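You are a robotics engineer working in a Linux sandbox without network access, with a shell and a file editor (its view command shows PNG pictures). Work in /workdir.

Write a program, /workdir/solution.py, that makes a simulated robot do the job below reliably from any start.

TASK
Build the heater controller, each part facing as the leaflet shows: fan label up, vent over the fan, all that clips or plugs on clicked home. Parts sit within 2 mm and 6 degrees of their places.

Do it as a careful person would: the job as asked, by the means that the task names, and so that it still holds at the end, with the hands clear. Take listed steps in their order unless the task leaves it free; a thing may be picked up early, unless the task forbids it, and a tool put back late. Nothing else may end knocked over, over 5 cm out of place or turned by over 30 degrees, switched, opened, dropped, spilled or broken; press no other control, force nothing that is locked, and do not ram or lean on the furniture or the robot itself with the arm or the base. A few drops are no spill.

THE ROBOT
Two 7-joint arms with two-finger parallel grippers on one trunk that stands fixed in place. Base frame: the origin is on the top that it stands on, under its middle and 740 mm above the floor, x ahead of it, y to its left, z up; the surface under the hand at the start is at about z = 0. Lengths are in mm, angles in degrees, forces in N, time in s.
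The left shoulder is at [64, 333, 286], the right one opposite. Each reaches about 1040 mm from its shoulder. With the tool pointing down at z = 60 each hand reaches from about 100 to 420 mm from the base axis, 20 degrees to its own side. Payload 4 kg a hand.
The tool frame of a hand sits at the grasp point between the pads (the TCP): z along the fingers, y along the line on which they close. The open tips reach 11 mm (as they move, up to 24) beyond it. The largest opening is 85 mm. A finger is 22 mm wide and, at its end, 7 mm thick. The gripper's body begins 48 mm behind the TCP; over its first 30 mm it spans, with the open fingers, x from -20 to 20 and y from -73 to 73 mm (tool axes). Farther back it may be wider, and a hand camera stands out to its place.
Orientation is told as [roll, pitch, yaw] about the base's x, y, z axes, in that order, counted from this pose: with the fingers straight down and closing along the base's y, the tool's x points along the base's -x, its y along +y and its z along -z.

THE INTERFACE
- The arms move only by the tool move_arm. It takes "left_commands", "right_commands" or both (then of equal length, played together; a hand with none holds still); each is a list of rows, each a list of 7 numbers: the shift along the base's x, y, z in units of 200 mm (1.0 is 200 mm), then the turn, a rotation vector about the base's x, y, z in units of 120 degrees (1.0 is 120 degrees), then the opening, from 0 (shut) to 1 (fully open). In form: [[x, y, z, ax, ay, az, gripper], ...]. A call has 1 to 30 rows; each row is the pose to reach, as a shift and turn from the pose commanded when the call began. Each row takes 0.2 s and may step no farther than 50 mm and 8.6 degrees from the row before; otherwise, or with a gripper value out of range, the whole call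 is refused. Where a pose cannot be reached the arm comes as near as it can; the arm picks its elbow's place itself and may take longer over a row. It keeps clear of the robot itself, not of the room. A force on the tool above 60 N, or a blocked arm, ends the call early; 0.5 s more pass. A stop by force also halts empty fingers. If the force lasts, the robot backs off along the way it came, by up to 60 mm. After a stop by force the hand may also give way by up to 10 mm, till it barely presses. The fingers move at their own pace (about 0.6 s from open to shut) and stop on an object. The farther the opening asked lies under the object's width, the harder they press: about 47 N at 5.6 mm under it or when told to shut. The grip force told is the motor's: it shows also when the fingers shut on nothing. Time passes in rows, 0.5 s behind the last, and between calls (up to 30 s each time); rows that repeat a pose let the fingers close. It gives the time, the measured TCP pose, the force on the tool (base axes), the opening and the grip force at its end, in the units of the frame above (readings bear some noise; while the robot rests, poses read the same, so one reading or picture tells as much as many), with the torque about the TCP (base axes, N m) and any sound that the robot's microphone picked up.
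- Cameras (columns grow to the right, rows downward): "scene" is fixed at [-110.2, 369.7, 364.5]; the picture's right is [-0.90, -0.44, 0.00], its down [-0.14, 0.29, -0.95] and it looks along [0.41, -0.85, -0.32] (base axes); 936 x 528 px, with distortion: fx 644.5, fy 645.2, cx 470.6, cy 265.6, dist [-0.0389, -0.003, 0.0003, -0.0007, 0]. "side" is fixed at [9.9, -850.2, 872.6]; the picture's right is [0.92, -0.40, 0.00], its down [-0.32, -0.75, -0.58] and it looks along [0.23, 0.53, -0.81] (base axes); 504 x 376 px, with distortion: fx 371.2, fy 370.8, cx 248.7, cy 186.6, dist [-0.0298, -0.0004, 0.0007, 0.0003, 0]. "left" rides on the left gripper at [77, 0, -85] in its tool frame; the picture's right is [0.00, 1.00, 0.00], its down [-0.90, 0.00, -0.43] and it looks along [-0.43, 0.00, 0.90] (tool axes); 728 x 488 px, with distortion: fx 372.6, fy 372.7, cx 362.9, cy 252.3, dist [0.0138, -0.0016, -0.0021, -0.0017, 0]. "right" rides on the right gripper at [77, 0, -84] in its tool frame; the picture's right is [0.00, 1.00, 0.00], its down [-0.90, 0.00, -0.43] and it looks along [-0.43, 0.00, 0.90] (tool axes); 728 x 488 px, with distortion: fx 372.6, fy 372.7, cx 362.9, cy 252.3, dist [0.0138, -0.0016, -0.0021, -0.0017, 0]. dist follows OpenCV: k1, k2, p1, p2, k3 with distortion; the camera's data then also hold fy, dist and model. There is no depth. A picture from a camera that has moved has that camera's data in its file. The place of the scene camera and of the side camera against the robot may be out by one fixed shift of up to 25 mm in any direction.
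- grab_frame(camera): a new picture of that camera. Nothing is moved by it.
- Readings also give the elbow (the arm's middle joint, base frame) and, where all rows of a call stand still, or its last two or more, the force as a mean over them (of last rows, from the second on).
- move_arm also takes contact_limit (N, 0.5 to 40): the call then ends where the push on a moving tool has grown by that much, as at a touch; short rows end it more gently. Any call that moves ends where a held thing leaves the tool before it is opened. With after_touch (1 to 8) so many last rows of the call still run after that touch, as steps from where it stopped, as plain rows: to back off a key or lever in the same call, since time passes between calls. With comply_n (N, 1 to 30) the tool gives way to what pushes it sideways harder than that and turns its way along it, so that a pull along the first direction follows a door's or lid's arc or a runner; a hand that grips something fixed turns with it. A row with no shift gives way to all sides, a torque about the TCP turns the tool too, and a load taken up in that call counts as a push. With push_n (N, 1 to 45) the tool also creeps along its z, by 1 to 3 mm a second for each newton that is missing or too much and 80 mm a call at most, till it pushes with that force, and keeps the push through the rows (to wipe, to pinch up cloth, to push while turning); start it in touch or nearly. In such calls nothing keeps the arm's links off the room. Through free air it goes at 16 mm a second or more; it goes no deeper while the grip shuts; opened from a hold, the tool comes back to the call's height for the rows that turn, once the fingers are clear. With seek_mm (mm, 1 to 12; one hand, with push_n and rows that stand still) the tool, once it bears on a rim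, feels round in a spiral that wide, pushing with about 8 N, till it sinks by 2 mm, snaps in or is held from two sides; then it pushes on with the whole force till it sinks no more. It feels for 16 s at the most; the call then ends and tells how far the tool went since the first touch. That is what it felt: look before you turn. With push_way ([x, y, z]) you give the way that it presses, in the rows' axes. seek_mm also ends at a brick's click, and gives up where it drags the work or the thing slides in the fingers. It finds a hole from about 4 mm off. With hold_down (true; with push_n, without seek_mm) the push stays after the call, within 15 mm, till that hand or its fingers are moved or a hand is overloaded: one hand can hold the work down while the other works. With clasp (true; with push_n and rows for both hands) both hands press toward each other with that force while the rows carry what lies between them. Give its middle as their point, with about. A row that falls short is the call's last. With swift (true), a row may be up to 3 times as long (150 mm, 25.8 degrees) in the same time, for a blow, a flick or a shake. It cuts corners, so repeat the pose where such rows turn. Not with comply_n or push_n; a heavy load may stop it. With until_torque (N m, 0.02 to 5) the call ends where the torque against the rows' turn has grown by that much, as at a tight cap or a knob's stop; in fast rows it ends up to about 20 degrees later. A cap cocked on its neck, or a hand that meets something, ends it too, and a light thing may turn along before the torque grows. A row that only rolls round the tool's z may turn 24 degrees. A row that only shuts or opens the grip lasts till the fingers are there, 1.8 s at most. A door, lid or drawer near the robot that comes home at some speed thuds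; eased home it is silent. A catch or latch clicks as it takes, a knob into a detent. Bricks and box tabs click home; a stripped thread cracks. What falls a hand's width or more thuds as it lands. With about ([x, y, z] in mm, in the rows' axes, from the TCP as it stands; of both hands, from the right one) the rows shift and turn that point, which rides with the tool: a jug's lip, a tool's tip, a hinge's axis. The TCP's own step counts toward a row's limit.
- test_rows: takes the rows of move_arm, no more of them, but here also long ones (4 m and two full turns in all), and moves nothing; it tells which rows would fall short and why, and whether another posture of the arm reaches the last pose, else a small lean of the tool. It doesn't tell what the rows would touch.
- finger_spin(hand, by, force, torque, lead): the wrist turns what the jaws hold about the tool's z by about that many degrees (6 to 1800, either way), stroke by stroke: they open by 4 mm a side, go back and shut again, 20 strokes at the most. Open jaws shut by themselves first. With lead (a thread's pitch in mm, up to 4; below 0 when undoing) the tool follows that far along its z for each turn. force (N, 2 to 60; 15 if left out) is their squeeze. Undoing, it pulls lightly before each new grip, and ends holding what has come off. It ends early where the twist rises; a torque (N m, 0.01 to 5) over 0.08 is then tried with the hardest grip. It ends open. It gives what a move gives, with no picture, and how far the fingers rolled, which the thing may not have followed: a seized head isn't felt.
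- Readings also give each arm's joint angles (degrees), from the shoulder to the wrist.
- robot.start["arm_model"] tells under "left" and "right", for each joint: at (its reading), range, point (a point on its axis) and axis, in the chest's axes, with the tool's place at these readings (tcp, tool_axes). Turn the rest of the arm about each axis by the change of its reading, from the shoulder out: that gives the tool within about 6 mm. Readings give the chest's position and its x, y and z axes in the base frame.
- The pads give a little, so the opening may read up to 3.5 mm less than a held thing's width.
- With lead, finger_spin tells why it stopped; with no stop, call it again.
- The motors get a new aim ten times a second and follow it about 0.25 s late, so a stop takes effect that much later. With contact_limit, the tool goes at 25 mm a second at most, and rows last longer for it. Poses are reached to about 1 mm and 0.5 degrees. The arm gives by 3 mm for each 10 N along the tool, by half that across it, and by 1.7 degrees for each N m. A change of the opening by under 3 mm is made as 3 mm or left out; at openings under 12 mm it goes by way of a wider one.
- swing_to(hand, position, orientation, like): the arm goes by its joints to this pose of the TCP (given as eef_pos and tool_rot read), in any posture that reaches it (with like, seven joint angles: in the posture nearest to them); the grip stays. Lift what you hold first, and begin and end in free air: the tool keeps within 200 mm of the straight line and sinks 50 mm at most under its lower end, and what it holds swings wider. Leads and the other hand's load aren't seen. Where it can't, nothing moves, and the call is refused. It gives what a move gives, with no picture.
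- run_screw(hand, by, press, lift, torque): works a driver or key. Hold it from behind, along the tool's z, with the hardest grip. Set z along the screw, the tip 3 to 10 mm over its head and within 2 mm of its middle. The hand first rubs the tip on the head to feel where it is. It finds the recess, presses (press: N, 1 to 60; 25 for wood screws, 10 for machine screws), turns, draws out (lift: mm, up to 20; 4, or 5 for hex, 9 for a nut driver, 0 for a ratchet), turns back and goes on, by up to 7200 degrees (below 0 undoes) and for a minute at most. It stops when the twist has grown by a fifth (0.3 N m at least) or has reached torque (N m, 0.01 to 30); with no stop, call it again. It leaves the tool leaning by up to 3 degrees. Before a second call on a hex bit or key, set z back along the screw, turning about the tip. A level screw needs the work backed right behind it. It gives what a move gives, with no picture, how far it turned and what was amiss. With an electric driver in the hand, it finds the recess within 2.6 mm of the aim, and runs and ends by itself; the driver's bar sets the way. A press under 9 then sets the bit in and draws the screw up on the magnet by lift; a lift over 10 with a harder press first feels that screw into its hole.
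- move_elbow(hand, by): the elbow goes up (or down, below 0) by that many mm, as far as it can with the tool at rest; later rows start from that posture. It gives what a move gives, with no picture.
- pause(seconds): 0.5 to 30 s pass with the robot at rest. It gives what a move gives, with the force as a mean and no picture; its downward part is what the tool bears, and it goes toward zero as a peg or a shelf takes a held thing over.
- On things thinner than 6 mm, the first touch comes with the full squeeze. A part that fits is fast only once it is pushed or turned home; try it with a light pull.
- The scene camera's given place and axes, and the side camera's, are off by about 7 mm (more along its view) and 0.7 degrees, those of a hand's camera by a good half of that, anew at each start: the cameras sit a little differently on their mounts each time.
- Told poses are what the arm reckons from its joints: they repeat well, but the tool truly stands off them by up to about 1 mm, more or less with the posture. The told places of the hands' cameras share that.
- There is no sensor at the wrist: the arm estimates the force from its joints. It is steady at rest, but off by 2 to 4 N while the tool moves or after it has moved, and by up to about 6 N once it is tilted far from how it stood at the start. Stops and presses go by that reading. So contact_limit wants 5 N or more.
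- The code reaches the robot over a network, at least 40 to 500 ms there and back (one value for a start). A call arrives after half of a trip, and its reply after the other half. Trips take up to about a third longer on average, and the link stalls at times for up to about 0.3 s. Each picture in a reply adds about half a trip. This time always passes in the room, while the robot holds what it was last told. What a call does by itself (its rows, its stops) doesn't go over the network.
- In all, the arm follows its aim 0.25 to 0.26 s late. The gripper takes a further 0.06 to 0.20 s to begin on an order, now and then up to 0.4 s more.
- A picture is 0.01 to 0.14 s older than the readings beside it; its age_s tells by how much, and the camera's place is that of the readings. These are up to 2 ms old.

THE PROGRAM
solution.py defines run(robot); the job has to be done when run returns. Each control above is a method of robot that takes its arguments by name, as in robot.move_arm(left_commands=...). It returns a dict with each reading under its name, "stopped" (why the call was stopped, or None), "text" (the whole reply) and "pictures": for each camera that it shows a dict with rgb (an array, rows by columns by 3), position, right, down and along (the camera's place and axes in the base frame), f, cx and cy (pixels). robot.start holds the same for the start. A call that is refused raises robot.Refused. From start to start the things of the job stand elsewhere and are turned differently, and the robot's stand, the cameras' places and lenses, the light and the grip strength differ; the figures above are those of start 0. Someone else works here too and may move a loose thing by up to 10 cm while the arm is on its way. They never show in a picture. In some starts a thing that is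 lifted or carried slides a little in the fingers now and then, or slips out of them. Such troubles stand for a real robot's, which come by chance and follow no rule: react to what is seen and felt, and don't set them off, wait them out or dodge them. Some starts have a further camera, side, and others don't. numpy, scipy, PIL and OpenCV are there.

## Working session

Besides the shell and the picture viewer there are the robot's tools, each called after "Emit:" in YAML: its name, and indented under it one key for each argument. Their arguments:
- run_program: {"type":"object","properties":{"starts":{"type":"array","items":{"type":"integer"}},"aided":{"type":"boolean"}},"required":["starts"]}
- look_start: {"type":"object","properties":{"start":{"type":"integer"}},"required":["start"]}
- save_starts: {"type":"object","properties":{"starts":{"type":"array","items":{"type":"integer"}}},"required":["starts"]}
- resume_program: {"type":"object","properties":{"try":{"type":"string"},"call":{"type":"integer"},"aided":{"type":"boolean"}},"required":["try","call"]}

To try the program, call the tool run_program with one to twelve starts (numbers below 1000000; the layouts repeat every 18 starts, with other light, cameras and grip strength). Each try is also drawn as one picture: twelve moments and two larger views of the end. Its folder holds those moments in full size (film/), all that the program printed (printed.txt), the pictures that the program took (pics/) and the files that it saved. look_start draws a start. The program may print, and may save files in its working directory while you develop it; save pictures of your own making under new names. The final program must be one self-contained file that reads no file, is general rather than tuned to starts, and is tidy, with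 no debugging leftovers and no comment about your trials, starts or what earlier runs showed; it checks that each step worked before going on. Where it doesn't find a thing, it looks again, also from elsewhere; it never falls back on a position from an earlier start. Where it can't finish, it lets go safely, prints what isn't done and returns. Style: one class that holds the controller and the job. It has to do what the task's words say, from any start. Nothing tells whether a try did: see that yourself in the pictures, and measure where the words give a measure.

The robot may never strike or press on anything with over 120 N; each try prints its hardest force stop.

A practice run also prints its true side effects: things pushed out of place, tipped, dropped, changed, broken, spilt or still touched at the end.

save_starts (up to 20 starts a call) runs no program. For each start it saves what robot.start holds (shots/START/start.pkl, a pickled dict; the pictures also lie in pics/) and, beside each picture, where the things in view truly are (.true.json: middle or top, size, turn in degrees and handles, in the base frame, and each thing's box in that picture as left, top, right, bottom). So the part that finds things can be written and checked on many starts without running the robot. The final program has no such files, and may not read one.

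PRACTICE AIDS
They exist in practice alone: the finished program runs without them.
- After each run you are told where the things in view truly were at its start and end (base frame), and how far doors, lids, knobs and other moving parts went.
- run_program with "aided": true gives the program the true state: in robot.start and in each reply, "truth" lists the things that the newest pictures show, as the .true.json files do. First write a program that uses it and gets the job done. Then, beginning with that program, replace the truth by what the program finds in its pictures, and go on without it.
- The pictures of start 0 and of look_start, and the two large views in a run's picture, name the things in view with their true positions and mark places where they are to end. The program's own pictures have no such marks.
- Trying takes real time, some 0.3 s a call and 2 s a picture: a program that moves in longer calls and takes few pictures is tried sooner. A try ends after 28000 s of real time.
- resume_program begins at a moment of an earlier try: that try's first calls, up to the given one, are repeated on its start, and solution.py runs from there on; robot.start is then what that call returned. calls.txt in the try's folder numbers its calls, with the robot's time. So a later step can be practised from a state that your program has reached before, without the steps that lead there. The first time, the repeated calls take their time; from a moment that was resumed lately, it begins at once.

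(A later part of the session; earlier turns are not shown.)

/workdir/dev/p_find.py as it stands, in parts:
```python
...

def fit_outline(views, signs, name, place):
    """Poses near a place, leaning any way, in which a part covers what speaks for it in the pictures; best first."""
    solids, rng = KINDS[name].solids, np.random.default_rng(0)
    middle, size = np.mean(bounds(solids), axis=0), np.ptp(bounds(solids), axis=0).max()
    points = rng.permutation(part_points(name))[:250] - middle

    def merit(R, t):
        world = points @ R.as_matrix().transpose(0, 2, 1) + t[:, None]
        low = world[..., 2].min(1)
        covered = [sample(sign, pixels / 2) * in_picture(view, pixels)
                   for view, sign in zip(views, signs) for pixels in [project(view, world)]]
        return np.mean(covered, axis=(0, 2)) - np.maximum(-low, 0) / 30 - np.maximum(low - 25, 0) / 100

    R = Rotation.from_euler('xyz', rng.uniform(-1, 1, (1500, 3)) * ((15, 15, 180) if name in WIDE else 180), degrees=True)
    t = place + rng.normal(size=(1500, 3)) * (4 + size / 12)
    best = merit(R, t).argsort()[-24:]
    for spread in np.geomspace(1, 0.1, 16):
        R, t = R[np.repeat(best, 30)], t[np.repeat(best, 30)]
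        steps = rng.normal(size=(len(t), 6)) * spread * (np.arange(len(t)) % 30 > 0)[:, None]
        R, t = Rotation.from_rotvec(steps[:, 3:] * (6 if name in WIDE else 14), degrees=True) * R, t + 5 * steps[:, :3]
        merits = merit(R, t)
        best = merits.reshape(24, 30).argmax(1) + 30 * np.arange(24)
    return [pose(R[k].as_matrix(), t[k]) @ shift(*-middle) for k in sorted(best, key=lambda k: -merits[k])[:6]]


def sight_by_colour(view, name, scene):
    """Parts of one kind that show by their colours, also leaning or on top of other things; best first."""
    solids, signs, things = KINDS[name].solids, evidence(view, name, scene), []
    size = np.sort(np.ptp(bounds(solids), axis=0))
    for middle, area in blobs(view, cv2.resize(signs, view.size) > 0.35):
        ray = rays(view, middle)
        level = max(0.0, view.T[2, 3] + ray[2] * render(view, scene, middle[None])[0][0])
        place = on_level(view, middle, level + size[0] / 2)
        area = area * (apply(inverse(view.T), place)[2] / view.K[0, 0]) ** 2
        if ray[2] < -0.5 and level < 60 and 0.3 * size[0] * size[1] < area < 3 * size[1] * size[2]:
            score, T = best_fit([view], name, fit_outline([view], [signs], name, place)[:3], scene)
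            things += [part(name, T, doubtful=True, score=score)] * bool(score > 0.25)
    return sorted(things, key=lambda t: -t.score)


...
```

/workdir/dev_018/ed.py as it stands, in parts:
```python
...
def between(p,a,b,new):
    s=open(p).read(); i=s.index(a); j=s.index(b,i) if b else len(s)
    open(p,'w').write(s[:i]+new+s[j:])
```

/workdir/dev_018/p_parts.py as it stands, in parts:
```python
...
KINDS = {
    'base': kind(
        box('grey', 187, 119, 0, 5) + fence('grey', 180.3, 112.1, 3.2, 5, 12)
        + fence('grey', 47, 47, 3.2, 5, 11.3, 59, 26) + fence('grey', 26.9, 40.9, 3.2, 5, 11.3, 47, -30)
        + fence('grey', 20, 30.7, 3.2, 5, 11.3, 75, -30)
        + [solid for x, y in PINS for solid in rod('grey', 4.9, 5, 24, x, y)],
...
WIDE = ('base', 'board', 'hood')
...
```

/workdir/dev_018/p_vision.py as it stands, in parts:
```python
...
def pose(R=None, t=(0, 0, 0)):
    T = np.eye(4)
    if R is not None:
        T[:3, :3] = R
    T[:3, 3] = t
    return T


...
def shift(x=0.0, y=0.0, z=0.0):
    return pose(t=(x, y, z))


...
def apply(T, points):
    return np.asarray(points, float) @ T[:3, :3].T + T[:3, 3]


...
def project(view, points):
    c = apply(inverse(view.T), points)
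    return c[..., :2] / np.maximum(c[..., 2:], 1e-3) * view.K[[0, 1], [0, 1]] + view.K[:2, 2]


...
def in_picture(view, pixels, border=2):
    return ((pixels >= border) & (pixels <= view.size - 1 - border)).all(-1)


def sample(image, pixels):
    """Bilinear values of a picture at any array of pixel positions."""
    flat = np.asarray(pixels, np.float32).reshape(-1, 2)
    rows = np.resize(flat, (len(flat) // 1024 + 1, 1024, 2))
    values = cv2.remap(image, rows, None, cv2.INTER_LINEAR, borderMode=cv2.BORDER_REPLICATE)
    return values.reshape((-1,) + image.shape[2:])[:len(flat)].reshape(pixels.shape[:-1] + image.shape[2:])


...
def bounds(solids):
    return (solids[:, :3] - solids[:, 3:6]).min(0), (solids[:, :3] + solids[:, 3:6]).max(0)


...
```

```bash
cd /workdir && sed -n 400,780p dev/p_job.py
```

```text
    def trace(self, *_):
        pass

    # ---- planning

    @staticmethod
    def options(candidates, maps, caution=1.0):
        """Those of these grasps for which there is room, each with a hand that reaches it, cheapest first."""
        found = []
        for way in candidates:
            strains = [strain(hand, way.P) for hand in HANDS]
            if np.isfinite(min(strains)):
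                cost = (caution * CRAMPED[room(maps, apply(way.P, grasp_points(way.width, way.spare)))]
                        + abs(way.tilt) / 40 + abs(way.offset) / 10)
                found += [SimpleNamespace(hand=hand, cost=cost + s, **vars(way))
                          for hand, s in zip(HANDS, strains) if np.isfinite(cost + s)]
        return sorted(found, key=lambda o: o.cost)

    def seat_pose(self, thing, seat):
        return self.seated(thing.kind.host)[0].T @ shift(*seat)

    def plans(self, thing, seat):
        """Ways to take a part to its seat, or to a free spot from where it can go there."""
        kind, maps = thing.kind, self.maps(thing)
        ends = self.options(grasps(kind, self.seat_pose(thing, seat), SEAT_TILTS), maps, 0.35)
        if not ends:
            return []
        plans = []
        for take in self.options(grasps(kind, thing.T, PICK_TILTS), maps):
            cost = take.cost + 0.5 * (take.hand in self.parked)
            if thing.T[2, 2] > 0.82:
                for end in ends:
                    spin = end.direction - take.direction
                    if ((end.hand, end.tilt, end.offset) == (take.hand, take.tilt, take.offset)
                            and spin * kind.turns % 360 == 0):
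                        turning = abs(wrist_of(end.hand, end.P)[1] - wrist_of(take.hand, take.P)[1]) / 400
                        plans.append(SimpleNamespace(
                            thing=thing, take=take, goal=end.P, spin=spin,
                            cost=cost + end.cost + abs(take.tilt) / 8 + turning + 0.8 * (thing.name in LYING and spin != 0)))
            for roll, upright in rolls(take, thing.T):
                plans.append(SimpleNamespace(
                    thing=thing, take=take, goal=None, roll=roll, then=ends[0],
                    cost=cost + ends[0].cost + 5 * (2 - upright) + abs(take.tilt + roll - 6) / 40))
        return plans

    def plans_aside(self, thing):
        """Ways to take a part, gripped anyhow, to a free spot."""
        candidates = grasps(thing.kind, thing.T, SEAT_TILTS) if thing.name in WIDE else rough_grasps(thing.kind, thing.T)
        return [SimpleNamespace(thing=thing, take=take, goal=None, roll=0, then=None, cost=take.cost)
                for take in self.options(candidates, self.maps(thing))]

    def free_spots(self, held, tilt, start, maps, then=None):
        """Tool poses that set a part down where there is room to take it again, best first."""
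        solids, hand = held.kind.solids, held.hand
        points, heights = grid_points(4), maps[0][2::4, 2::4]
        size = np.linalg.norm(np.ptp(bounds(solids), axis=0)) / 2
        clear, wide = (4 * CELL * cv2.distanceTransform((self.on_bench & (heights < limit)).astype(np.uint8),
                                                        cv2.DIST_L2, 5) - size for limit in (1, 70))
        merit = np.minimum(clear, 55) / 8 + np.minimum(wide, 150) / 40
        for user, P in [(hand, start)] + ([(then.hand, then.P)] if then else []):
            out = (points - SHOULDERS[user]).transpose(2, 0, 1)
            merit -= (np.linalg.norm(points - P[:3, 3], axis=2) / 300 + behind_pole(user, out) / 2
                      + np.maximum(np.abs(np.hypot(*out[:2]) - 470) - 140, 0) / 8)
        merit[clear < 12 - 0.3 * size] = -np.inf
        found = [(np.inf, None)]
        for _ in range(10):
            spot = np.unravel_index(merit.argmax(), merit.shape)
            for yaw in range(0, 360, 20):
                P = stance((0, 0, 0), yaw, tilt)
                P = shift(*(points[spot] - middle_of(solids, P @ held.T))[:2]) @ touching_down(P, held)
                cost = (strain(hand, P) + CRAMPED[room(maps, apply(P, grasp_points(held.width)))] - merit[spot]
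                        + abs(wrist_of(hand, P)[1] - wrist_of(hand, start)[1]) / 200)
                if cost >= found[-1][0] or room(maps, apply(shift(z=2) @ P @ held.T, part_points(held.name))) < 4:
                    continue
                if any(apart(U, P @ held.T)[0] < 50 and apart(nearest_alike(held.kind, U, P @ held.T), P @ held.T)[1] < 35
                       for U in self.dead_ends + ([start @ held.T] if then else [])):
                    continue
                if (P @ held.T)[2, 2] < 0.9:
                    cost += min((o.cost for o in self.options(grasps(held.kind, P @ held.T, (-39, 51)), maps)
                                 if any(roll for roll, _ in rolls(o, P @ held.T))), default=np.inf)
                found = sorted(found + [(cost, P)], key=lambda f: f[0])[:8]
            merit[np.linalg.norm(points - points[spot], axis=2) < 40] = -np.inf
        return [P for cost, P in found if np.isfinite(cost)]

    def choose(self, plans):
        """The cheapest of these plans that an arm can really carry out; or None."""
        failed = list(self.failed)
        for plan in sorted(plans, key=lambda p: p.cost):
            thing, take, hand = plan.thing, plan.take, plan.take.hand
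            plan.direct = plan.goal is not None
            ends = [take.P] + [plan.goal] * plan.direct
            if len(failed) > 30 or any(
                    (hand, len(ends)) == (other, len(tried)) and all(np.less(apart(A, B), 25).all() for A, B in zip(ends, tried))
                    for other, tried in failed):
                continue
            failed.append((hand, ends))
            maps = self.maps(thing)
            plan.held = SimpleNamespace(name=thing.name, kind=thing.kind, hand=hand, width=take.width,
                                        T=inverse(take.P) @ thing.T)
            way = next(self.ways_to(hand, shift(z=LOOK_HEIGHT) @ take.P, take.width + take.spare), None)
            if not way:
                continue
            goals = [plan.goal] if plan.direct else self.free_spots(plan.held, take.tilt + plan.roll, take.P, maps, plan.then)
            load = np.r_[hand_points(round(take.width)), apply(plan.held.T, part_points(thing.name))]
            for k, goal in enumerate(goals[:5]):
                carry = next(routes(hand, shift(z=20) @ take.P, shift(z=HOVER) @ goal, load, maps), None)
                if carry:
                    self.park(HANDS[hand == 'left'])
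                    if self.can_follow(hand, way + [take.P] * 4 + carry + [goal] * 4):
                        plan.ends, plan.goal, plan.spots = ends, goal, goals[k:]
                        return plan
        return None

    # ---- handling

    def pick(self, plan):
        """Look at the part from close by, and take it if all is as the plan has it."""
        thing, take, held, hand = plan.thing, plan.take, plan.held, plan.take.hand
        self.travel(hand, shift(z=LOOK_HEIGHT) @ take.P, take.width + take.spare)
        view = self.look(hand)
        there = self.refit(thing, view)
        if not there:
            self.forget(thing)
        P = thing.T @ inverse(held.T)
        if self.notice(view) or not there or np.greater(apart(P, take.P), 7).any():
            return False
        self.glide(hand, shift(z=25) @ P)
        self.glide(hand, P, exact=True, contact_limit=15)
        off = inverse(self.tool(hand)) @ P
        held.T = twist(np.r_[off[:3, 3], rotation_vector(off)] * [1, 0, 1, 0, 1, 0]) @ held.T
        self.set_grip(hand, 0)
        if thing.name == 'board' and thing.T[2, 3] > 6 and 'board' not in self.last_seen:
            self.fixtures.append((BOARD_REST, thing.T))
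        self.forget(thing)
        self.held, held.origin = held, [P] * bool(apply(thing.T, corners(thing.kind.solids))[:, 2].min() < 1)
        if not self.is_gripped():
            raise RuntimeError('the fingers did not close on it')
        self.glide(hand, shift(z=20) @ P)
        return True

    def is_gripped(self):
        return -4.5 < self.state[self.held.hand + '_finger_gap'] - self.held.width < 1.5

    def check_hold(self, view):
        """See that the part is still as the fingers took it."""
        if not self.is_gripped():
            raise RuntimeError('it is no longer in the fingers')
        expected = view.tool @ self.held.T
        T, quality = fit_in_hand(view, self.held.kind.solids, expected, self.scene())
        slide = (T - expected)[:3, 3] @ view.tool[:3, 0]
        self.trace('held', view, T, quality, slide)
        if not -2.4 < slide < 1.5 or quality < 0.22:
            raise RuntimeError('it has slid in the fingers')

    def let_go(self, T, **notes):
        """Open the fingers from a part that stands at T, and rise."""
        held, self.held = self.held, None
        self.things.append(part(held.name, T, hand=held.hand, tool=inverse(T) @ self.tool(held.hand), **notes))
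        self.set_grip(held.hand, held.width + SPARE - 2)
        self.glide(held.hand, shift(z=LOOK_HEIGHT) @ self.tool(held.hand))

    def set_down(self, goals, doubtful):
        """Put the held part on the bench, at the first of these tool poses that the arm reaches."""
        held, solids = self.held, self.held.kind.solids
        goal = next((P for P in goals if self.try_travel(held.hand, shift(z=HOVER) @ P)), None)
        if goal is None:
            raise RuntimeError('there is no free spot for it')
        view = self.look(held.hand)
        self.trace('staged', view)
        if self.notice(view) or not self.is_gripped():
            raise RuntimeError('something lies near the free spot')
        self.glide(held.hand, shift(z=7) @ touching_down(goal, held))
        self.push(held.hand, touching_down(goal, held), 0, 5)
        T = self.tool(held.hand) @ held.T
        self.let_go(resting(solids, squared(T), *middle_of(solids, T)[:2]), doubtful=doubtful)

    def insert(self, plan, seat):
        held, hand, kind = self.held, self.held.hand, self.held.kind
        self.travel(hand, shift(z=HOVER) @ plan.goal)
        for along, across in PROBES:
            view = self.look(hand)
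            self.check_hold(view)
            if held.name != 'hood':
                self.measure_assembly(view, kind.host)
            goal = self.seat_pose(held, seat) @ turn('z', plan.spin) @ inverse(held.T)
            goal = shift(*(turn('z', yaw_of(goal))[:2, :2] @ (along, across))) @ goal
            self.glide(hand, shift(z=kind.entry + 8) @ goal, contact_limit=15)
            self.glide(hand, shift(z=kind.entry + 2.5) @ goal, exact=True)
            self.trace('aim', hand, goal)
            height, snapped, stuck = self.push(hand, goal, kind.entry, HELD if kind.snaps else SEATED)
            if height < -3.5 and not snapped:
                raise RuntimeError('it has missed its seat')
            if not stuck and (kind.snaps or height < 3.5):
                return self.let_go(self.seat_pose(held, seat), seat=seat, clicked=snapped)
            self.glide(hand, shift(z=kind.entry + 14) @ goal)
        raise RuntimeError('it does not go in')

    def reach_top(self, thing, used):
        """Bring the shut fingers over a seated part, clear of its neighbours and turned unlike the used ways."""
        hand, sunk = thing.hand, shift(z=-2.5) @ thing.T
        maps = terrain(self.ground, self.scene(thing) + [(POSTS, np.eye(4)), (thing.kind.solids, shift(z=-1.5) @ sunk)])
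        ways = [way for way in self.options(presses(thing.kind, sunk, SEAT_TILTS), maps, 0.35)
                if way.hand == hand and way.direction not in used]
        ways.sort(key=lambda way: way.cost + abs(way.tilt) / 15 + apart(way.P, self.tool(hand))[1] / 150)
        for way in ways[:12]:
            if self.try_travel(hand, shift(z=20) @ way.P):
                used.append(way.direction)
                return shift(z=2.5) @ way.P
        return None

    def press_home(self, thing):
        """Press on a part with the shut fingers till it snaps, or twice harder than any catch needs."""
        hand, used, height = thing.hand, [], None
        self.set_grip(hand, 0)
        while len(used) < 2 and not thing.clicked:
            goal = self.reach_top(thing, used)
            if goal is None:
                break
            self.glide(hand, shift(z=6) @ goal, exact=True, contact_limit=15)
            height, thing.clicked, _ = self.push(hand, goal, 8, FIRM)
            self.glide(hand, shift(z=35) @ goal)
        if height is None:
            raise RuntimeError('there is no way to press it home')
        if not thing.clicked and abs(height + 1) > 2:
            thing.T, thing.seat, thing.doubtful = shift(z=height) @ thing.T, None, True
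            raise RuntimeError('it does not go home')

    def sits_right(self, thing, view):
        solids, others = thing.kind.solids, self.scene(thing)
        T, quality = refine([view], solids, thing.T, others, (6, 3, 2),
                            ON_BENCH[:2] if thing.kind.turns == ROUND else ON_BENCH, True)
        score = agreement(view, solids, T, others)
        self.trace('seated', thing, view, T, quality, score)
        return score > 0.35 and np.less(apart(T, thing.T), (3.5, 7)).all()

    def secure(self, thing):
        """See that a part that was put in sits in its seat, and press it home."""
        above = shift(z=LOOK_HEIGHT) @ thing.T @ thing.tool
        if apart(self.tool(thing.hand), above)[0] > 5:
            self.park(HANDS[thing.hand == 'left'])
            self.travel(thing.hand, above, 40.0)
        view = self.look(thing.hand)
        self.measure_assembly(view)
        if not self.sits_right(thing, view) and not thing.clicked:
            self.forget(thing)
            raise RuntimeError('it is not in its seat')
        if thing.kind.snaps and not thing.clicked:
            self.press_home(thing)
        thing.checked = True

    def review(self, view):
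        """Tell whether the parts that only rest in their seats are still there, as far as they show."""
        resting_parts = [t for t in self.seated() if t.checked and not t.kind.snaps and not self.reviewed
                         and share_seen(view, t.kind.solids, t.T, self.scene(t)) > 0.4]
        for thing in resting_parts:
            thing.checked = self.sits_right(thing, view)
        self.reviewed = True
        return all(thing.checked for thing in resting_parts)

    def recover(self):
        """After trouble: rise, and put down what is still held or note where it was lost."""
        held = self.held
        if held and not self.is_gripped():
            self.held, self.last_seen[held.name] = None, self.tool(held.hand)[:3, 3]
            self.set_grip(held.hand, max(self.state[held.hand + '_finger_gap'] + 4, held.width + 4))
        for hand in HANDS:
            if self.tool(hand)[2, 3] < 100:
                self.play(hand, line(self.tool(hand), shift(z=40) @ self.tool(hand)))
            self.raise_elbow(hand)
        if self.held:
            start = self.tool(held.hand)
            upright = squared(start @ held.T) @ inverse(held.T)
            self.set_down(self.free_spots(held, tilt_of(upright), start, self.maps()) + held.origin, doubtful=True)

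    def bring(self, name, seat):
        """Take a part to its seat, or one step nearer to that."""
        for hand in filter(self.is_twisted, HANDS):
            self.untwist(hand)
        for thing in self.loose(name):
            if thing.doubtful:
                self.inspect(thing)
        if len(self.known(name)) < KINDS[name].count:
            self.search(name)
        # A part that has fallen onto the work goes first, before others hem it in.
        things = [t for t in self.loose(name) if self.is_on_work(t)] or self.loose(name)
        plan = self.choose(p for thing in things for p in self.plans(thing, seat)) or self.make_room(things)
        hand = plan.take.hand
        self.trace('plan', plan)
        if name == 'hood' and plan.direct:
            # The hood will hide the base and all that is on it from the camera.
            self.travel(hand, shift(z=HOVER) @ plan.goal, 85.0)
            view = self.look(hand)
            self.measure_assembly(view)
            if not self.review(view):
                return None
        self.failed.append((hand, plan.ends))
        if not self.pick(plan):
            return self.failed.pop()
        if plan.direct:
            return self.insert(plan, seat)
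        if not plan.roll:
            self.dead_ends.append(plan.thing.T)
        return self.set_down(plan.spots, doubtful=plan.roll != 0 and name not in LYING)

    def make_room(self, things):
        """Where there is no way to bring any of these parts: give a plan that moves one or a neighbour aside,
        or, every other time, start afresh with both arms and with what is doubtful."""
        self.failed, self.blocked = [], self.blocked + 1
        if self.blocked % 2:
            loose = [t for t in self.things if not t.seat and not t.doubtful]
            own = np.concatenate([apply(t.T, part_points(t.name)) for t in things])
            gaps = [cdist(apply(t.T, part_points(t.name)), own).min() for t in loose]
            for gap, thing in sorted(zip(gaps, loose), key=lambda pair: pair[0]):
                plan = gap < 40 and self.choose(self.plans_aside(thing))
                if plan:
                    return plan
        for hand in HANDS:
            self.untwist(hand)
        for thing in things + [t for t in self.things if t.doubtful]:
            self.inspect(thing)
        raise RuntimeError('there is no way to take it there')

    def open_seats(self):
        """The seats that are still to be filled, in the leaflet's order."""
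        return [(name, seat) for name, kind in KINDS.items() for seat in kind.seats
                if not any(t.seat == seat and t.checked for t in self.seated(name))]

    def fit(self, name, seat):
        """Work on a seat till it is filled or an earlier one needs attention."""
        trouble, troubles = None, []
        self.failed, self.dead_ends, self.blocked = [], [], 0
        for _ in range(30):
            try:
                if trouble:
                    self.recover()
                    trouble = None
                placed = [t for t in self.seated(name) if t.seat == seat]
                self.secure(placed[0]) if placed else self.bring(name, seat)
                if self.open_seats()[:1] != [(name, seat)]:
                    return
            except (RuntimeError, ValueError, self.robot.Refused) as error:
                trouble = str(error)
                self.trace('TROUBLE', error)
                troubles.append(trouble)
                if troubles.count(trouble) > 4:
                    break
        raise RuntimeError(f'the {name}: {trouble or "it keeps getting away"}')

    def build(self):
        self.survey()
        if not self.known('base'):
            self.search('base')
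        self.known('base')[0].seat = (0, 0, 0)
        while self.open_seats():
            self.fit(*self.open_seats()[0])

    def stand_back(self):
        """Put down what is still held, and take both hands clear."""
        for step in (self.recover, self.release, lambda: self.park('left'), lambda: self.park('right')):
            with suppress(RuntimeError, ValueError, self.robot.Refused):
                step()

    def release(self):
        """Lower a part for which no free spot was found onto what is under it, and let go."""
        if self.held:
            start = self.tool(self.held.hand)
            self.play(self.held.hand, line(start, touching_down(start, self.held)), contact_limit=6)
            self.let_go(self.tool(self.held.hand) @ self.held.T)


def run(robot):
    builder = Builder(robot)
    try:
        builder.build()
    except (RuntimeError, ValueError, robot.Refused) as error:
        print(f'Stopped: {error}. Not fitted: {", ".join(name for name, _ in builder.open_seats())}.')
    builder.stand_back()
```

```bash
cd /workdir && cat dev/e13.py dev/off.py dev/tail.py && cat dev/e11.py dev/e7.py && ls runs/018* | head -30
```

```text
exec(open('dev/off.py').read())
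ims=[]
for run,ks,name in [('018_start24',(103,104,105),'hood'),('018_start32',(95,96,97),'hood'),('018_start29',(30,31,32),'board'),('018_start31',(23,24,25),'board'),('018_start28',(128,129,130),'fan'),('018_start56',(89,90,91),'fan'),('018_start35',(90,91,92),'fan'),('018_start28',(70,71,72),'radio')]:
    V=[vload(f'runs/{run}/v{k:03d}.pkl') for k in ks]; v=V[-1]
    th=min((t for t in v.things if t.name==name and not t.seat),key=lambda t:np.linalg.norm((t.T-v.tool)[:2,3]))
    o=others_of(v,th); t=time.time(); s,T=identify(V,name,th.T,o)
    print(run,ks,name,round(s,2),'up',T[2,:3],'mid',middle_of(th.kind.solids,T),'t',round(time.time()-t,1),flush=True)
    ims+=[draw(w,th.kind.solids,T,o,size=260,pad=12) for w in V]+[cv2.resize(127+127*evidence(v,name,o),(260,175))]
tile(ims,8)
import sys,glob,pickle,json,time
exec(''.join(open('dev/p_%s.py'%n).read() for n in ('head','parts','vision','find','hand')))
NAMES={'controller base':'base','controller board':'board','cooling fan':'fan','power module':'power','humidity sensor':'sensor','board spacer':'spacer'}
def truth(l):
    out=[]
    for f in glob.glob(f'shots/{l%18}/pics/*.true.json'):
        for t in json.load(open(f))['things']:
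            if not any(t['name']==o['name'] and np.allclose(t['centre'],o['centre'],atol=2) for o in out): out.append(t)
    return out
if 0:
    import collections
    print(collections.Counter(t['name'] for l in range(18) for t in truth(l)))
    for l in range(18):
        s=pickle.load(open(f'shots/{l}/start.pkl','rb'))
        print(l,s['left_eef_pos'],s['left_tool_rot'][2],s['right_eef_pos'],s['right_tool_rot'][2],list(s['pictures']),[np.round(s['pictures'][c]['position']).tolist() for c in ('scene','side') if c in s['pictures']])
NOM=twist(np.r_[77,0,-84.5,-19.983,-20.003,88.43])
STARTS=[0,1,2,3,4,6,8,10,12,14]
def toolT(rd,h): return pose(Rotation.from_euler('xyz',rd[h+'_tool_rot'],degrees=True).as_matrix()@np.diag([-1.,1,-1]),rd[h+'_eef_pos'])
def told(p): return pose(np.array([p['right'],p['down'],p['along']]).T,p['position'])
def tile(ims,cols,out='/tmp/a.png'):
    ims=[np.dstack([i]*3) if i.ndim==2 else i for i in ims]
    h=max(i.shape[0] for i in ims);w=max(i.shape[1] for i in ims)
    W=np.zeros((h*((len(ims)+cols-1)//cols),w*cols,3),np.uint8)
    for k,i in enumerate(ims): W[k//cols*h:k//cols*h+i.shape[0],k%cols*w:k%cols*w+i.shape[1]]=np.clip(i,0,255)
    cv2.imwrite(out,W[...,::-1])
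def raw(n):
    s=pickle.load(open(f'shots/{n}/start.pkl','rb')); out=[]
    for h in('left','right'):
        for f in sorted(glob.glob(f'runs/006_start{n}/sv_{h}?.pkl')):
            p=pickle.load(open(f,'rb')); out.append((h,p,p['reading']))
    for c,p in s['pictures'].items(): out.append((c,p,s))
    return out

_P=np.array(sum([rod('unknown',100,0,340,60,y) for y in(330,-330)],[])+rod('unknown',96,0,62)+rod('unknown',72,62,92)+box('unknown',184,56,88,114,-15),float)
def fingers(g): return np.array(sum([box('unknown',24,16,-30,13,0,s*(g/2+7))+box('unknown',34,44,-90,-22,0,s*(g/2+16)) for s in (1,-1)],[]))
def views(n,hands_only=True):
    out=[]
    for c,p,rd in raw(n):
        if c not in('left','right') and hands_only: continue
        v=make_view(p,told(p)); v.hand=c; v.blind=[(POSTS,np.eye(4))]
        if c in('left','right'): v.tool=toolT(rd,c); v.T=v.tool@NOM; v.gap=rd[c+'_finger_gap']
        if c in('left','right'): v.blind.append((finger_solids(rd[c+'_finger_gap']),toolT(rd,c)))
        out.append(v)
    return out

def alike(kind,T,ref):
    """T turned by the kind's symmetry to be nearest to ref"""
    c=[T@turn('z',a) for a in (np.arange(kind.turns)*360/kind.turns if kind.turns else np.arange(0,360,2))]
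    return min(c,key=lambda c:-np.trace(c[:3,:3].T@ref[:3,:3]))
def things_of(n,V):
    D=sorted(pickle.load(open(f'/tmp/det{n}.pkl','rb')),key=lambda d:-d[0]); C=[]
    for s,name,T,iv in D:
        if s<.4: continue
        k=KINDS[name]; m=middle_of(k.solids,T)
        for c in C:
            if np.linalg.norm(c.m-m)<28:
                if c.name==name:
                    T=alike(k,T,c.T)
                    if apart(T,c.T)[1]<15: c.sightings.append((s,V[iv],T))
                break
        else: C.append(SimpleNamespace(name=name,kind=k,m=m,T=T,sightings=[(s,V[iv],T)]))
    out=[]
    for name,k in KINDS.items(): out+=[c for c in C if c.name==name][:max(1,len(k.seats))]
    return out

def vload(f):
    d=pickle.load(open(f,'rb')); p=dict(d['pic']); p['rgb']=cv2.imdecode(p['rgb'],1); h=d['hand']
    v=make_view(p,toolT(d['state'],h)@d['mount'][h],d['white']); v.hand=h; v.tool=toolT(d['state'],h); v.gap=d['state'][h+'_finger_gap']
    v.fixtures=[(BOARD_REST,T) for s,T in d['fixtures'] if len(s)<5]; v.blind=[(POSTS,np.eye(4)),(np.r_[finger_solids(v.gap),KNUCKLES],v.tool)]; v.d=d
    v.things=[part(n,T,s) for n,T,s in d['things']]; v.held=None
    if d['held'] and isinstance(d['held'][0],str): v.held=SimpleNamespace(name=d['held'][0],kind=KINDS[d['held'][0]],T=v.tool@d['held'][1])
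    elif d['held']: v.held=v.things[d['held'][0]]; v.held.T=v.tool@d['held'][1]
    return v
def others_of(v,th): return [(t.kind.solids,t.T) for t in v.things if t is not th]+v.fixtures
def draw(v,solids,T,others,size=420,pad=25,shades=None):
    c=project(v,apply(T,corners(solids))); lo=np.clip(c.min(0)-pad,0,v.size-20).astype(int); hi=np.clip(c.max(0)+pad,lo+19,v.size).astype(int)
    s=size/max(hi-lo)
    im=cv2.resize(np.clip(v.rgb[lo[1]:hi[1],lo[0]:hi[0]],0,255).astype(np.uint8),None,fx=s,fy=s,interpolation=cv2.INTER_CUBIC)
    try:
        e=predict_edges(v,solids,T,others,*([] if shades is None else [shades])); at=project(v,apply(T,e.points)); match_edges(e,T,2.5); er=edge_error(e,T)
        for p,w,r in zip(at,e.weight,er):
            q=(p-lo+.5)*s-.5; cv2.circle(im,(int(q[0]*16),int(q[1]*16)),16,(0,255,255) if w>.5 and abs(r)<.7 else (255,0,255) if w>.5 else (255,255,0),-1,cv2.LINE_AA,4)
    except Exception as ex: print(ex)
    return im
np.set_printoptions(suppress=True,precision=2,linewidth=200)
RESUME=None
LIMIT=4800
DROPS={}
import os, pickle, traceback, time as _time, builtins
np.set_printoptions(suppress=True, precision=2, linewidth=200)
_log=open('log.txt','w')
def log(*a): builtins.print(*a,file=_log,flush=True)
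print=log
def _draw(v,solids,T,others,size=420,pad=25,shaded=False):
    c=project(v,apply(T,corners(solids))); lo=np.clip(c.min(0)-pad,0,v.size-20).astype(int); hi=np.clip(c.max(0)+pad,lo+19,v.size).astype(int)
    s=size/max(hi-lo)
    im=cv2.resize(np.clip(v.rgb[lo[1]:hi[1],lo[0]:hi[0]],0,255).astype(np.uint8),None,fx=s,fy=s,interpolation=cv2.INTER_CUBIC)
    try:
        e=predict_edges(v,solids,T,others,seen_shades(v,solids,T,others) if shaded else SHADES); at=project(v,apply(T,e.points)); match_edges(e,T,2.5); er=edge_error(e,T)
        for p,w,r in zip(at,e.weight,er):
            q=(p-lo+.5)*s-.5; cv2.circle(im,(int(q[0]*16),int(q[1]*16)),16,(0,255,255) if w>.5 and abs(r)<.7 else (255,0,255),-1,cv2.LINE_AA,4)
    except Exception: pass
    return im
def x6(D): return np.r_[D[:3,3],rotation_vector(D)]
class Spy:
    def __init__(s,r): s.r=r; s.start=r.start; s.Refused=r.Refused; s.n=0; s.pic=None; s.fails=0
    def __getattr__(s,k):
        f=getattr(s.r,k)
        def g(**kw):
            if _time.time()-T0>LIMIT: raise TimeoutError('dev limit')
            s.n+=1; r=f(**kw)
            if k=='move_elbow': log(f'   elbow {kw["hand"]} t={r["t"]}',r[kw['hand']+'_joint angles'])
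            if k=='grab_frame': s.pic=r['pictures'][kw['camera']]
            if k=='test_rows' and 'fall short' in ' '.join(r):
                s.fails=getattr(s,'fails',0)+1
                if s.fails<12: log('   test_rows:',r['text'][:200].replace('\n',' ').replace('(1 is at the shoulder)',''))
            if k=='move_arm':
                h='left' if 'left_commands' in kw else 'right'; o={a:b for a,b in kw.items() if 'commands' not in a}
                extra={a:b for a,b in r.items() if not a.startswith(('left','right','chest')) and a not in('text','pictures','stopped','t','truth')}
                extra.pop('heard',0) if getattr(s,'quiet',0) else 0
                if r['stopped'] or extra or 'push_n' in o or 'out of reach' in r['text']:
                    log(f'   #{s.n} t={r["t"]}',o,r[h+'_eef_pos'],'F',r[h+'_force'],'gap',r[h+'_finger_gap'],'STOP:',str(r['stopped'])[:110],extra.get('heard',''),('SHORT',r[h+'_joint angles']) if 'out of reach' in r['text'] else '')
            return r
        return g
def slim(t): return SimpleNamespace(**{k:v for k,v in vars(t).items() if k not in('kind','sightings')})
class Dev(Builder):
    k=0; steps=[]; done=0; skip=0
    def look(self,hand):
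        v=super().look(hand); Dev.k+=1; v.k=Dev.k
        p=dict(self.robot.pic); p['rgb']=cv2.imencode('.png',p['rgb'])[1]
        pickle.dump(dict(pic=p,state={k:x for k,x in self.state.items() if k not in('pictures','arm_model')},hand=hand,mount=self.mount,white=v.white,fixtures=self.fixtures,
            things=[(t.name,t.T,t.seat) for t in self.things],held=self.held and (self.held.name,self.held.T,self.held.width)),open(f'v{v.k:03d}.pkl','wb'))
        return v
    def survey(self):
        if RESUME:
            d=pickle.load(open(RESUME,'rb')); self.ground,self.on_bench=pickle.load(open(os.path.dirname(RESUME)+'/ground.pkl','rb')); vars(self).update(d)
            for t in self.things: t.kind=KINDS[t.name]
        else:
            super().survey()
            log('survey',' '.join(f'{t.name[:3]}{t.score:.2f}'+'?'*int(t.doubtful) for t in self.things)); log({h:x6(inverse(twist(np.r_[77,0,-84.5,-19.983,-20.003,88.43]))@m) for h,m in self.mount.items()})
        pickle.dump((self.ground,self.on_bench),open('ground.pkl','wb'))
    if RESUME:
        def __init__(self,robot):
            self.robot,self.state=robot,robot.pause(seconds=.5); self.held=None
    def fit(self,name,seat):
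        d={k:v for k,v in vars(self).items() if k not in('robot','state','ground','on_bench','things')}; d['things']=[slim(t) for t in self.things]
        pickle.dump(d,open(f's{self.robot.n:04d}.pkl','wb')); log(f'== {name} #{self.robot.n} t={self.state["t"]} real={_time.time()-T0:.0f}')
        try: super().fit(name,seat)
        except RuntimeError as e:
            if not DROPS: raise
            log('GAVE UP Error',e); Dev.given.append((name,seat)); self.stand_back()
    given=[]
    def open_seats(self): return [s for s in super().open_seats() if s not in Dev.given]
    def untwist(self,hand):
        q=self.state[hand+'_joint angles']; super().untwist(hand); log('  UNTWIST',hand,q,self.state[hand+'_joint angles'])
    def follow(self,hand,poses,**o):
        h=self.held
        if h and DROPS.get(h.name) and len(poses)>7 and not o and not getattr(self,'nodrop',0):
            DROPS[h.name]-=1; k=int(RNG.integers(3,min(len(poses)-1,16))); kw=self.rows(hand,poses[:k+2])
            for r in kw[hand+'_commands'][k-1:]: r[6]=min(1,(h.width+12)/85)
            self.state=self.robot.move_arm(**kw); self.play(hand,[self.tool(hand)]*4); log(f'  INJECT left the tool row {k}/{len(poses)}',self.tool(hand)[:3,3].round()); raise RuntimeError('injected')
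        return super().follow(hand,poses,**o)
    def recover(self):
        self.nodrop=1
        try: super().recover()
        finally: self.nodrop=0
    def push(self,*a):
        self.robot.quiet=1
        try: return super().push(*a)
        finally: self.robot.quiet=0
    def save(self,tag,v,solids,T,others): cv2.imwrite(f'o{v.k:03d}_{tag}.png',_draw(v,solids,T,others,shaded=tag in('held','seated'))[...,::-1])
    def trace(self,what,*a):
        if what=='refit':
            name,v,solids,T0,T,others,s=a; log(f'  v{v.k} refit {name} s={s:.2f} d',T[:3,3]-T0[:3,3],round(float(rotation_vector(T@inverse(T0))[2]),2),'z',T[2,3].round(2)); self.save(name,v,solids,T,others)
        elif what=='plan':
            p=a[0]; t=p.take; log(f' PLAN #{self.robot.n} {p.thing.name} {t.hand} dir={t.direction} tilt={t.tilt} cost={p.cost:.1f}','direct spin %d'%p.spin if p.direct else 'stage roll %d'%p.roll,t.P[:3,3].round(),'->',p.goal[:3,3].round())
        elif what=='noticed':
            for t in a[0]: log(f'  v{a[1].k} NOTICED {t.name} {t.score:.2f}',t.T[:3,3].round(),'up',t.T[2,:3].round(1)); self.save('noticed',a[1],t.kind.solids,t.T,self.scene(t))
        elif what=='inspected':
            th,vs,sc,T=a; vs=[v for v in vs if v]; log(f'  v{Dev.k} INSPECT {th.name} {sc:.2f} views {len(vs)}',*(() if T is None else (T[:3,3].round(),'up',T[2,:3].round(2),'was',th.T[2,:3].round(1))))
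            for v in vs: self.save('insp',v,th.kind.solids,T,self.scene(th))
        elif what=='held':
            v=SimpleNamespace(**vars(a[0])); v.blind=v.blind[:-1]; log(f'  v{v.k} held {self.held.name} slide={a[3]:.1f} q={a[2]:.2f} gap',v.gap); self.save('held',v,self.held.kind.solids,a[1],self.scene())
        elif what=='staged':
            v=SimpleNamespace(**vars(a[0])); T0=v.tool@self.held.T; T,q=fit_in_hand(v,self.held.kind.solids,T0,self.scene()); v.blind=v.blind[:-1]
            log(f'  v{v.k} staged {self.held.name} slide={(T-T0)[:3,3]@v.tool[:3,0]:.1f} q={q:.2f} gap',v.gap); self.save('held',v,self.held.kind.solids,T0,self.scene())
        elif what=='seated':
            th,v,T,q,s=a; log(f'  v{v.k} seated {th.name} q={q:.2f} a={s:.2f}',T[:3,3]-th.T[:3,3],round(float(rotation_vector(T@inverse(th.T))[2]),1)); self.save('seated',v,th.kind.solids,T,self.scene(th))
        elif what=='aim': Dev.steps=[str((self.tool(a[0])-a[1])[:2,3])]
        elif what=='step':
            h,f,heard=a; Dev.steps.append(f'{h:.1f}:{f[2]:.0f}'+('' if np.hypot(*f[:2])<4 else f'({f[0]:.0f},{f[1]:.0f})')+(f'<{heard}>' if heard else ''))
        elif what=='pushed':
            h,g,rest=a; log('  push',*Dev.steps,'| left',(self.tool(h)-g)[:3,3],(self.force(h)-rest).round()); Dev.steps=[]
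        elif what=='extra': log('  runners-up',' '.join(f'{t.name[:3]}{t.score:.2f}@{np.linalg.norm(t.T[:2,3]-self.known("base")[0].T[:2,3]):.0f}' for t in a[0] if t.score>.42 and not any(t is o for o in self.things)))
        elif what=='TROUBLE' and not isinstance(a[0],RuntimeError): log('  TROUBLE',traceback.format_exc())
        else: log(' ',what,*a)
T0=_time.time()
def run(robot):
    b=Dev(Spy(robot))
    global RNG; RNG=np.random.default_rng(int(abs(robot.start['left_eef_pos'][0]*10)))
    try: b.build()
    except Exception: log(traceback.format_exc())
    try: b.stand_back()
    except Exception: log(traceback.format_exc())
    log('END t',b.state['t'],'real',round(_time.time()-T0),'calls',b.robot.n)
exec(open('dev/off.py').read()); import re
part_=int(sys.argv[1]); ims=[]; n=0; seen=set()
for f in sorted(glob.glob('runs/01[5-7]*/log.txt')):
    run=f.split('/')[1]
    for l in open(f):
        m=re.match(r'  v(\d+) INSPECT (\w+) ([\d.]+) views (\d) \[(.*?)\] up \[(.*?)\]',l)
        if not m: continue
        k,name,s0,c=int(m[1]),m[2],float(m[3]),int(m[4]); p=np.array(m[5].split(),float); up=np.array(m[6].split(),float)
        key=(run,name,tuple((p/12).round()),tuple(up.round()))
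        if key in seen: continue
        seen.add(key); n+=1
        if n%2!=part_: continue
        V=[vload(f'runs/{run}/v{j:03d}.pkl') for j in range(k-c+1,k+1)]; v=V[-1]
        th=min((t for t in v.things if t.name==name and not t.seat),key=lambda t:np.linalg.norm(t.T[:3,3]-p))
        o=others_of(v,th); t=time.time(); s,T=identify(V,name,th.T,o)
        diff=abs(abs(T[2,:3])-abs(up)).max()>.3 or T[2,2]*up[2]<-.3
        print(run,k,name,'old',s0,up,'new',round(s,2),T[2,:3],'z',T[2,3].round(1),'t',round(time.time()-t),'DIFF'*bool(diff),flush=True)
        if diff and s>.35: ims+=[draw(w,th.kind.solids,T,o,size=200,pad=8) for w in (V*3)[:3]]
tile(ims,9,f'/tmp/d{part_}.png')
exec(open('dev/off.py').read())
ims=[]
for run,ks,name in [('015_start15',(43,44,45),'clip'),('015_start15',(38,39,40),'clip'),('015_start15',(51,52,53),'clip'),('015_start13',(562,563,564),'clip'),('015_start13',(579,580,581),'clip'),('015_start13',(567,568,569),'clip'),('015_start15',(262,263,264),'sensor'),('015_start13',(30,31,32),'spacer')]:
    V=[vload(f'runs/{run}/v{k:03d}.pkl') for k in ks]; v=V[-1]
    th=min((t for t in v.things if t.name==name and not t.seat),key=lambda t:np.linalg.norm((t.T-v.tool)[:2,3]))
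    o=others_of(v,th); s,T=identify(V,name,th.T,o)
    ev=[round(sum(holes_seen(w,th.kind.solids,U,o) for w in V)) for U in [T]+[T@shift(z=bounds(th.kind.solids)[1][2])@turn('x',180)]]
    print(run,ks,name,round(s,2),'up',T[2,:3],'axis',T[:3,2],ev)
    ims+=[draw(w,th.kind.solids,T,o,size=260,pad=8) for w in V]
tile(ims,6)
runs/018_start24:
calls.txt
film
film.png
ground.pkl
log.txt
o009_spacer.png
o010_assembly.png
o010_held.png
o011_assembly.png
o011_seated.png
o012_spacer.png
o013_assembly.png
o013_held.png
o014_assembly.png
o014_seated.png
o015_spacer.png
o016_assembly.png
o016_held.png
o017_assembly.png
o017_seated.png
o018_spacer.png
o019_assembly.png
o019_held.png
o020_assembly.png
o020_seated.png
o021_board.png
o024_noticed.png
o025_insp.png
o026_insp.png
```

```bash
cd /workdir && time python3 dev/e13.py
```

```text
018_start24 (103, 104, 105) hood 0.62 up [-0.13  0.    0.99] mid [ 387.36 -554.11   37.89] t 5.3
018_start32 (95, 96, 97) hood 0.64 up [0.   0.22 0.97] mid [ 379.7  -552.13   38.58] t 5.1
018_start29 (30, 31, 32) board 0.28 up [-0.05  0.07  1.  ] mid [ 329.39 -353.8    24.66] t 6.9
018_start31 (23, 24, 25) board 0.45 up [-0.12 -0.23  0.97] mid [ 268.64 -378.95   21.19] t 6.8
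018_start28 (128, 129, 130) fan 0.26 up [-0.11 -0.17 -0.98] mid [ 256.35 -398.05   15.8 ] t 4.2
018_start56 (89, 90, 91) fan 0.33 up [ 0.03  0.33 -0.94] mid [128.45 146.86  16.5 ] t 4.2
018_start35 (90, 91, 92) fan 0.38 up [-0.96  0.04  0.27] mid [251.6   77.28  32.48] t 4.2
018_start28 (70, 71, 72) radio 0.49 up [ 0.  0. -1.] mid [354.08 -63.09   8.5 ] t 9.8
real	0m48.838s
user	0m53.534s
sys	0m0.231s
```

View /tmp/a.png

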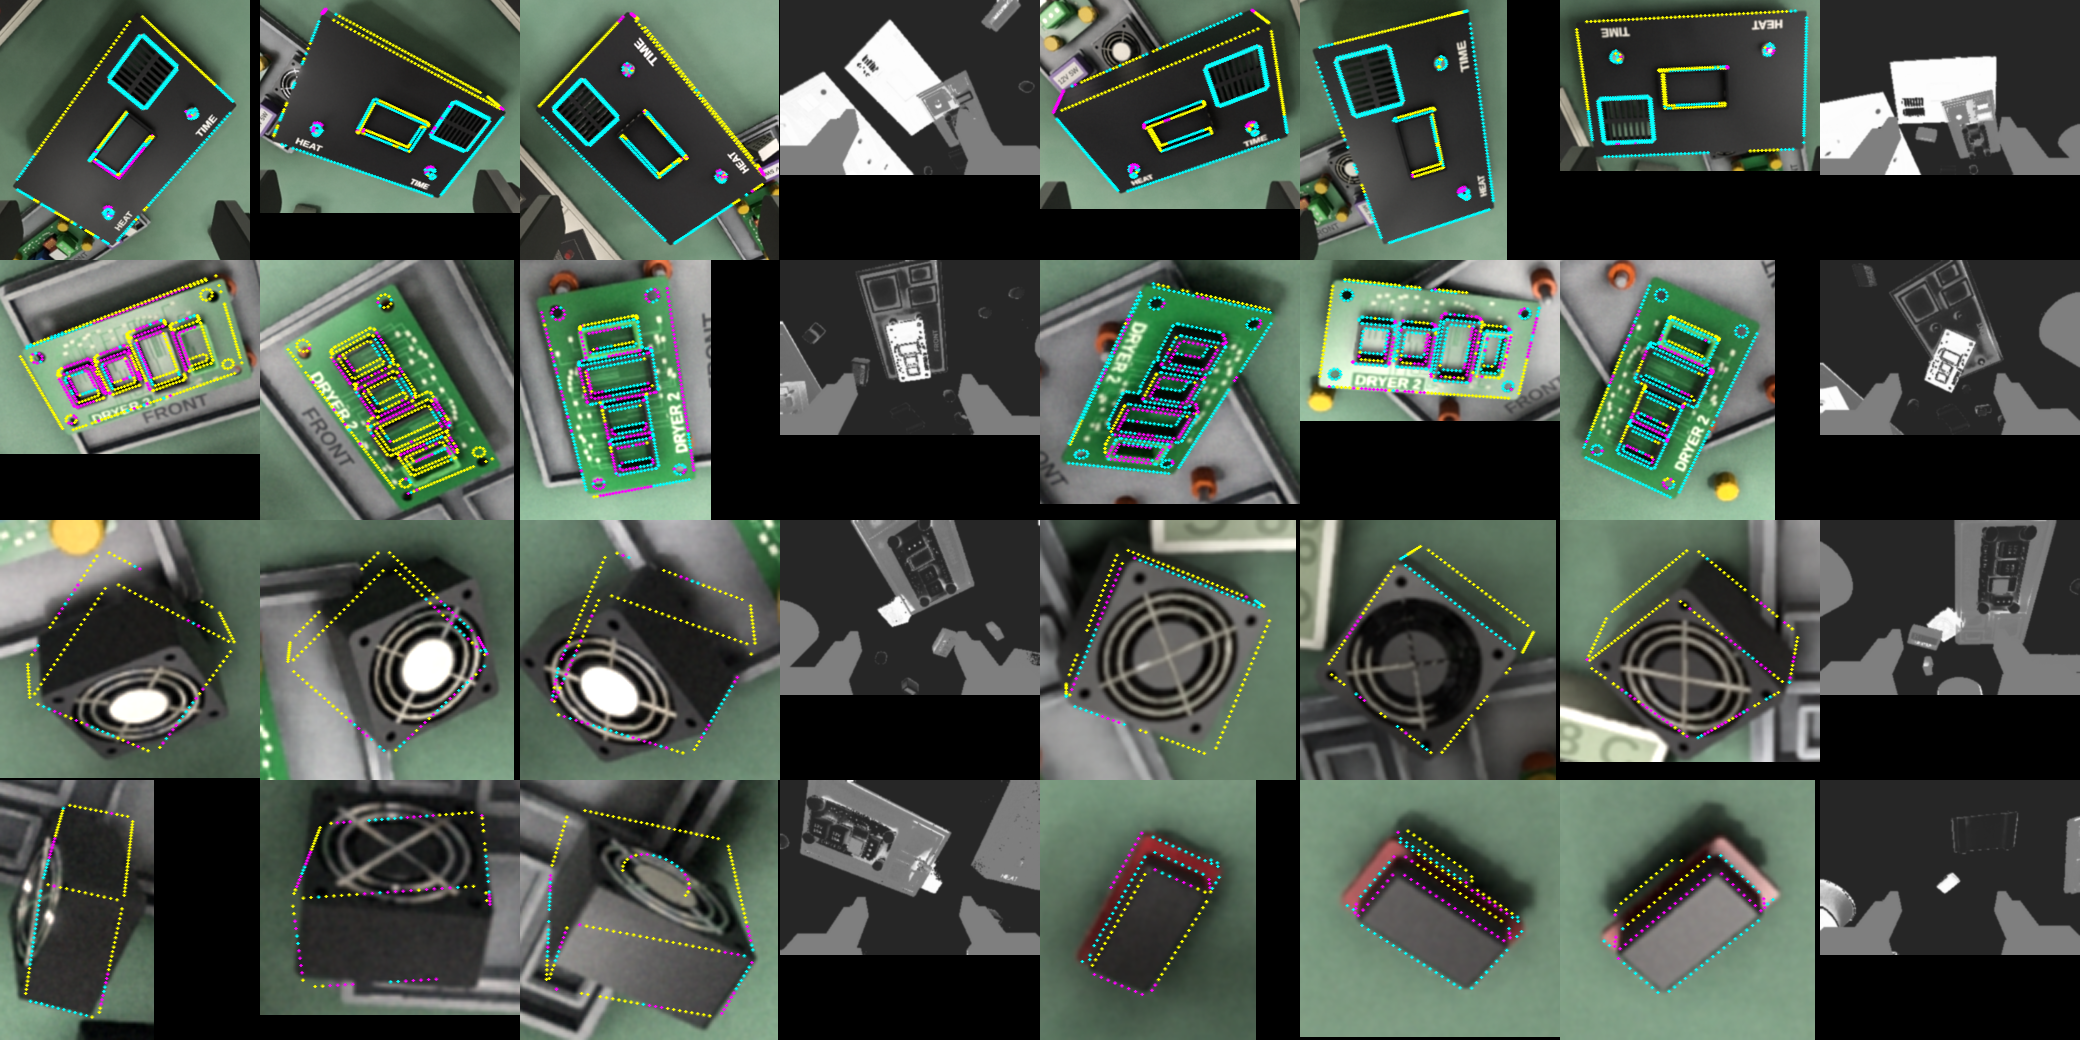

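```bash
cd /workdir && cat > /tmp/p.py <<'EOF'
exec(open('dev/ed.py').read())
between('dev/p_find.py','def fit_outline(','def sight_by_colour(','''def surface(solids, count, rng):
    """Points spread evenly over the faces of some solids, and their normals."""
    areas = solids[:, 3:6].prod(1, keepdims=True) / solids[:, 3:6]
    index, axis = np.divmod(rng.choice(areas.size, count, p=areas.ravel() / areas.sum()), 3)
    normals = np.eye(3)[axis] * rng.choice((-1, 1), (count, 1))
    unit, curved = np.where(normals, normals, rng.uniform(-1, 1, (count, 3))), solids[index, 6] > 0
    unit[curved, :2] /= np.maximum(np.linalg.norm(unit[curved, :2], axis=1, keepdims=True), 1)
    normals[curved & (axis < 2), :2] = unit[curved & (axis < 2), :2]
    return solids[index, :3] + unit * solids[index, 3:6], normals


def fit_outline(views, signs, name, place):
    """Poses near a place, leaning any way, in which a part covers what speaks for it in the pictures; best first."""
    solids, rng = KINDS[name].solids, np.random.default_rng(0)
    middle, size = np.mean(bounds(solids), axis=0), np.ptp(bounds(solids), axis=0).max()
    points, normals = surface(solids[:2], 400, rng)

    def merit(R, t):
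        world = (points - middle) @ R.as_matrix().transpose(0, 2, 1) + t[:, None]
        low, covered = world[..., 2].min(1), 0
        for view, sign in zip(views, signs):
            pixels, eye = project(view, world), R.inv().apply(view.T[:3, 3] - t)
            area = np.abs(eye @ normals.T) * np.sum((view.T[:3, 3] - place) ** 2) / np.linalg.norm(eye, axis=1)[:, None] ** 3
            covered += 2 * np.mean(sample(sign, pixels / 2) * in_picture(view, pixels) * area, axis=1) / len(views)
        return covered - np.maximum(-low, 0) / 30 - np.maximum(low - 25, 0) / 100

    R = Rotation.from_euler('xyz', rng.uniform(-1, 1, (1500, 3)) * ((15, 15, 180) if name in WIDE else 180), degrees=True)
    t = place + rng.normal(size=(1500, 3)) * (4 + size / 12)
    best = merit(R, t).argsort()[-16:]
    for spread in np.geomspace(1, 0.07, 22):
        R, t = R[np.repeat(best, 30)], t[np.repeat(best, 30)]
        steps = rng.normal(size=(len(t), 6)) * spread * (np.arange(len(t)) % 30 > 0)[:, None]
        R, t = Rotation.from_rotvec(steps[:, 3:] * (6 if name in WIDE else 14), degrees=True) * R, t + 5 * steps[:, :3]
        merits = merit(R, t)
        best = merits.reshape(16, 30).argmax(1) + 30 * np.arange(16)
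    return [pose(R[k].as_matrix(), t[k]) @ shift(*-middle) for k in sorted(best, key=lambda k: -merits[k])[:6]]


''')
EOF
cat dev/ed.py; python3 /tmp/p.py && time python3 dev/e13.py
```

```text
def sub(p, *pairs):
    s=open(p).read()
    for a,b in pairs:
        assert s.count(a)==1,(p,s.count(a),a)
        s=s.replace(a,b)
    open(p,'w').write(s)
def between(p,a,b,new):
    s=open(p).read(); i=s.index(a); j=s.index(b,i) if b else len(s)
    open(p,'w').write(s[:i]+new+s[j:])
018_start24 (103, 104, 105) hood 0.62 up [-0.13  0.    0.99] mid [ 387.36 -554.11   37.9 ] t 5.8
018_start32 (95, 96, 97) hood 0.64 up [-0.    0.22  0.97] mid [ 379.73 -552.12   38.74] t 5.9
018_start29 (30, 31, 32) board 0.52 up [ 0.   -0.01  1.  ] mid [ 329.4  -355.96   28.97] t 6.2
018_start31 (23, 24, 25) board 0.45 up [-0.12 -0.23  0.97] mid [ 268.64 -378.97   21.36] t 6.3
018_start28 (128, 129, 130) fan 0.29 up [-0.1   0.06 -0.99] mid [ 253.   -395.49   13.08] t 4.2
018_start56 (89, 90, 91) fan 0.3 up [ 0.24  0.31 -0.92] mid [128.43 140.63  21.8 ] t 4.3
018_start35 (90, 91, 92) fan 0.29 up [ 0.09 -0.6  -0.79] mid [254.52  80.21  38.45] t 4.4
018_start28 (70, 71, 72) radio 0.49 up [ 0.  0. -1.] mid [354.08 -63.09   8.5 ] t 10.1
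real	0m49.423s
user	1m0.600s
sys	0m0.308s
```

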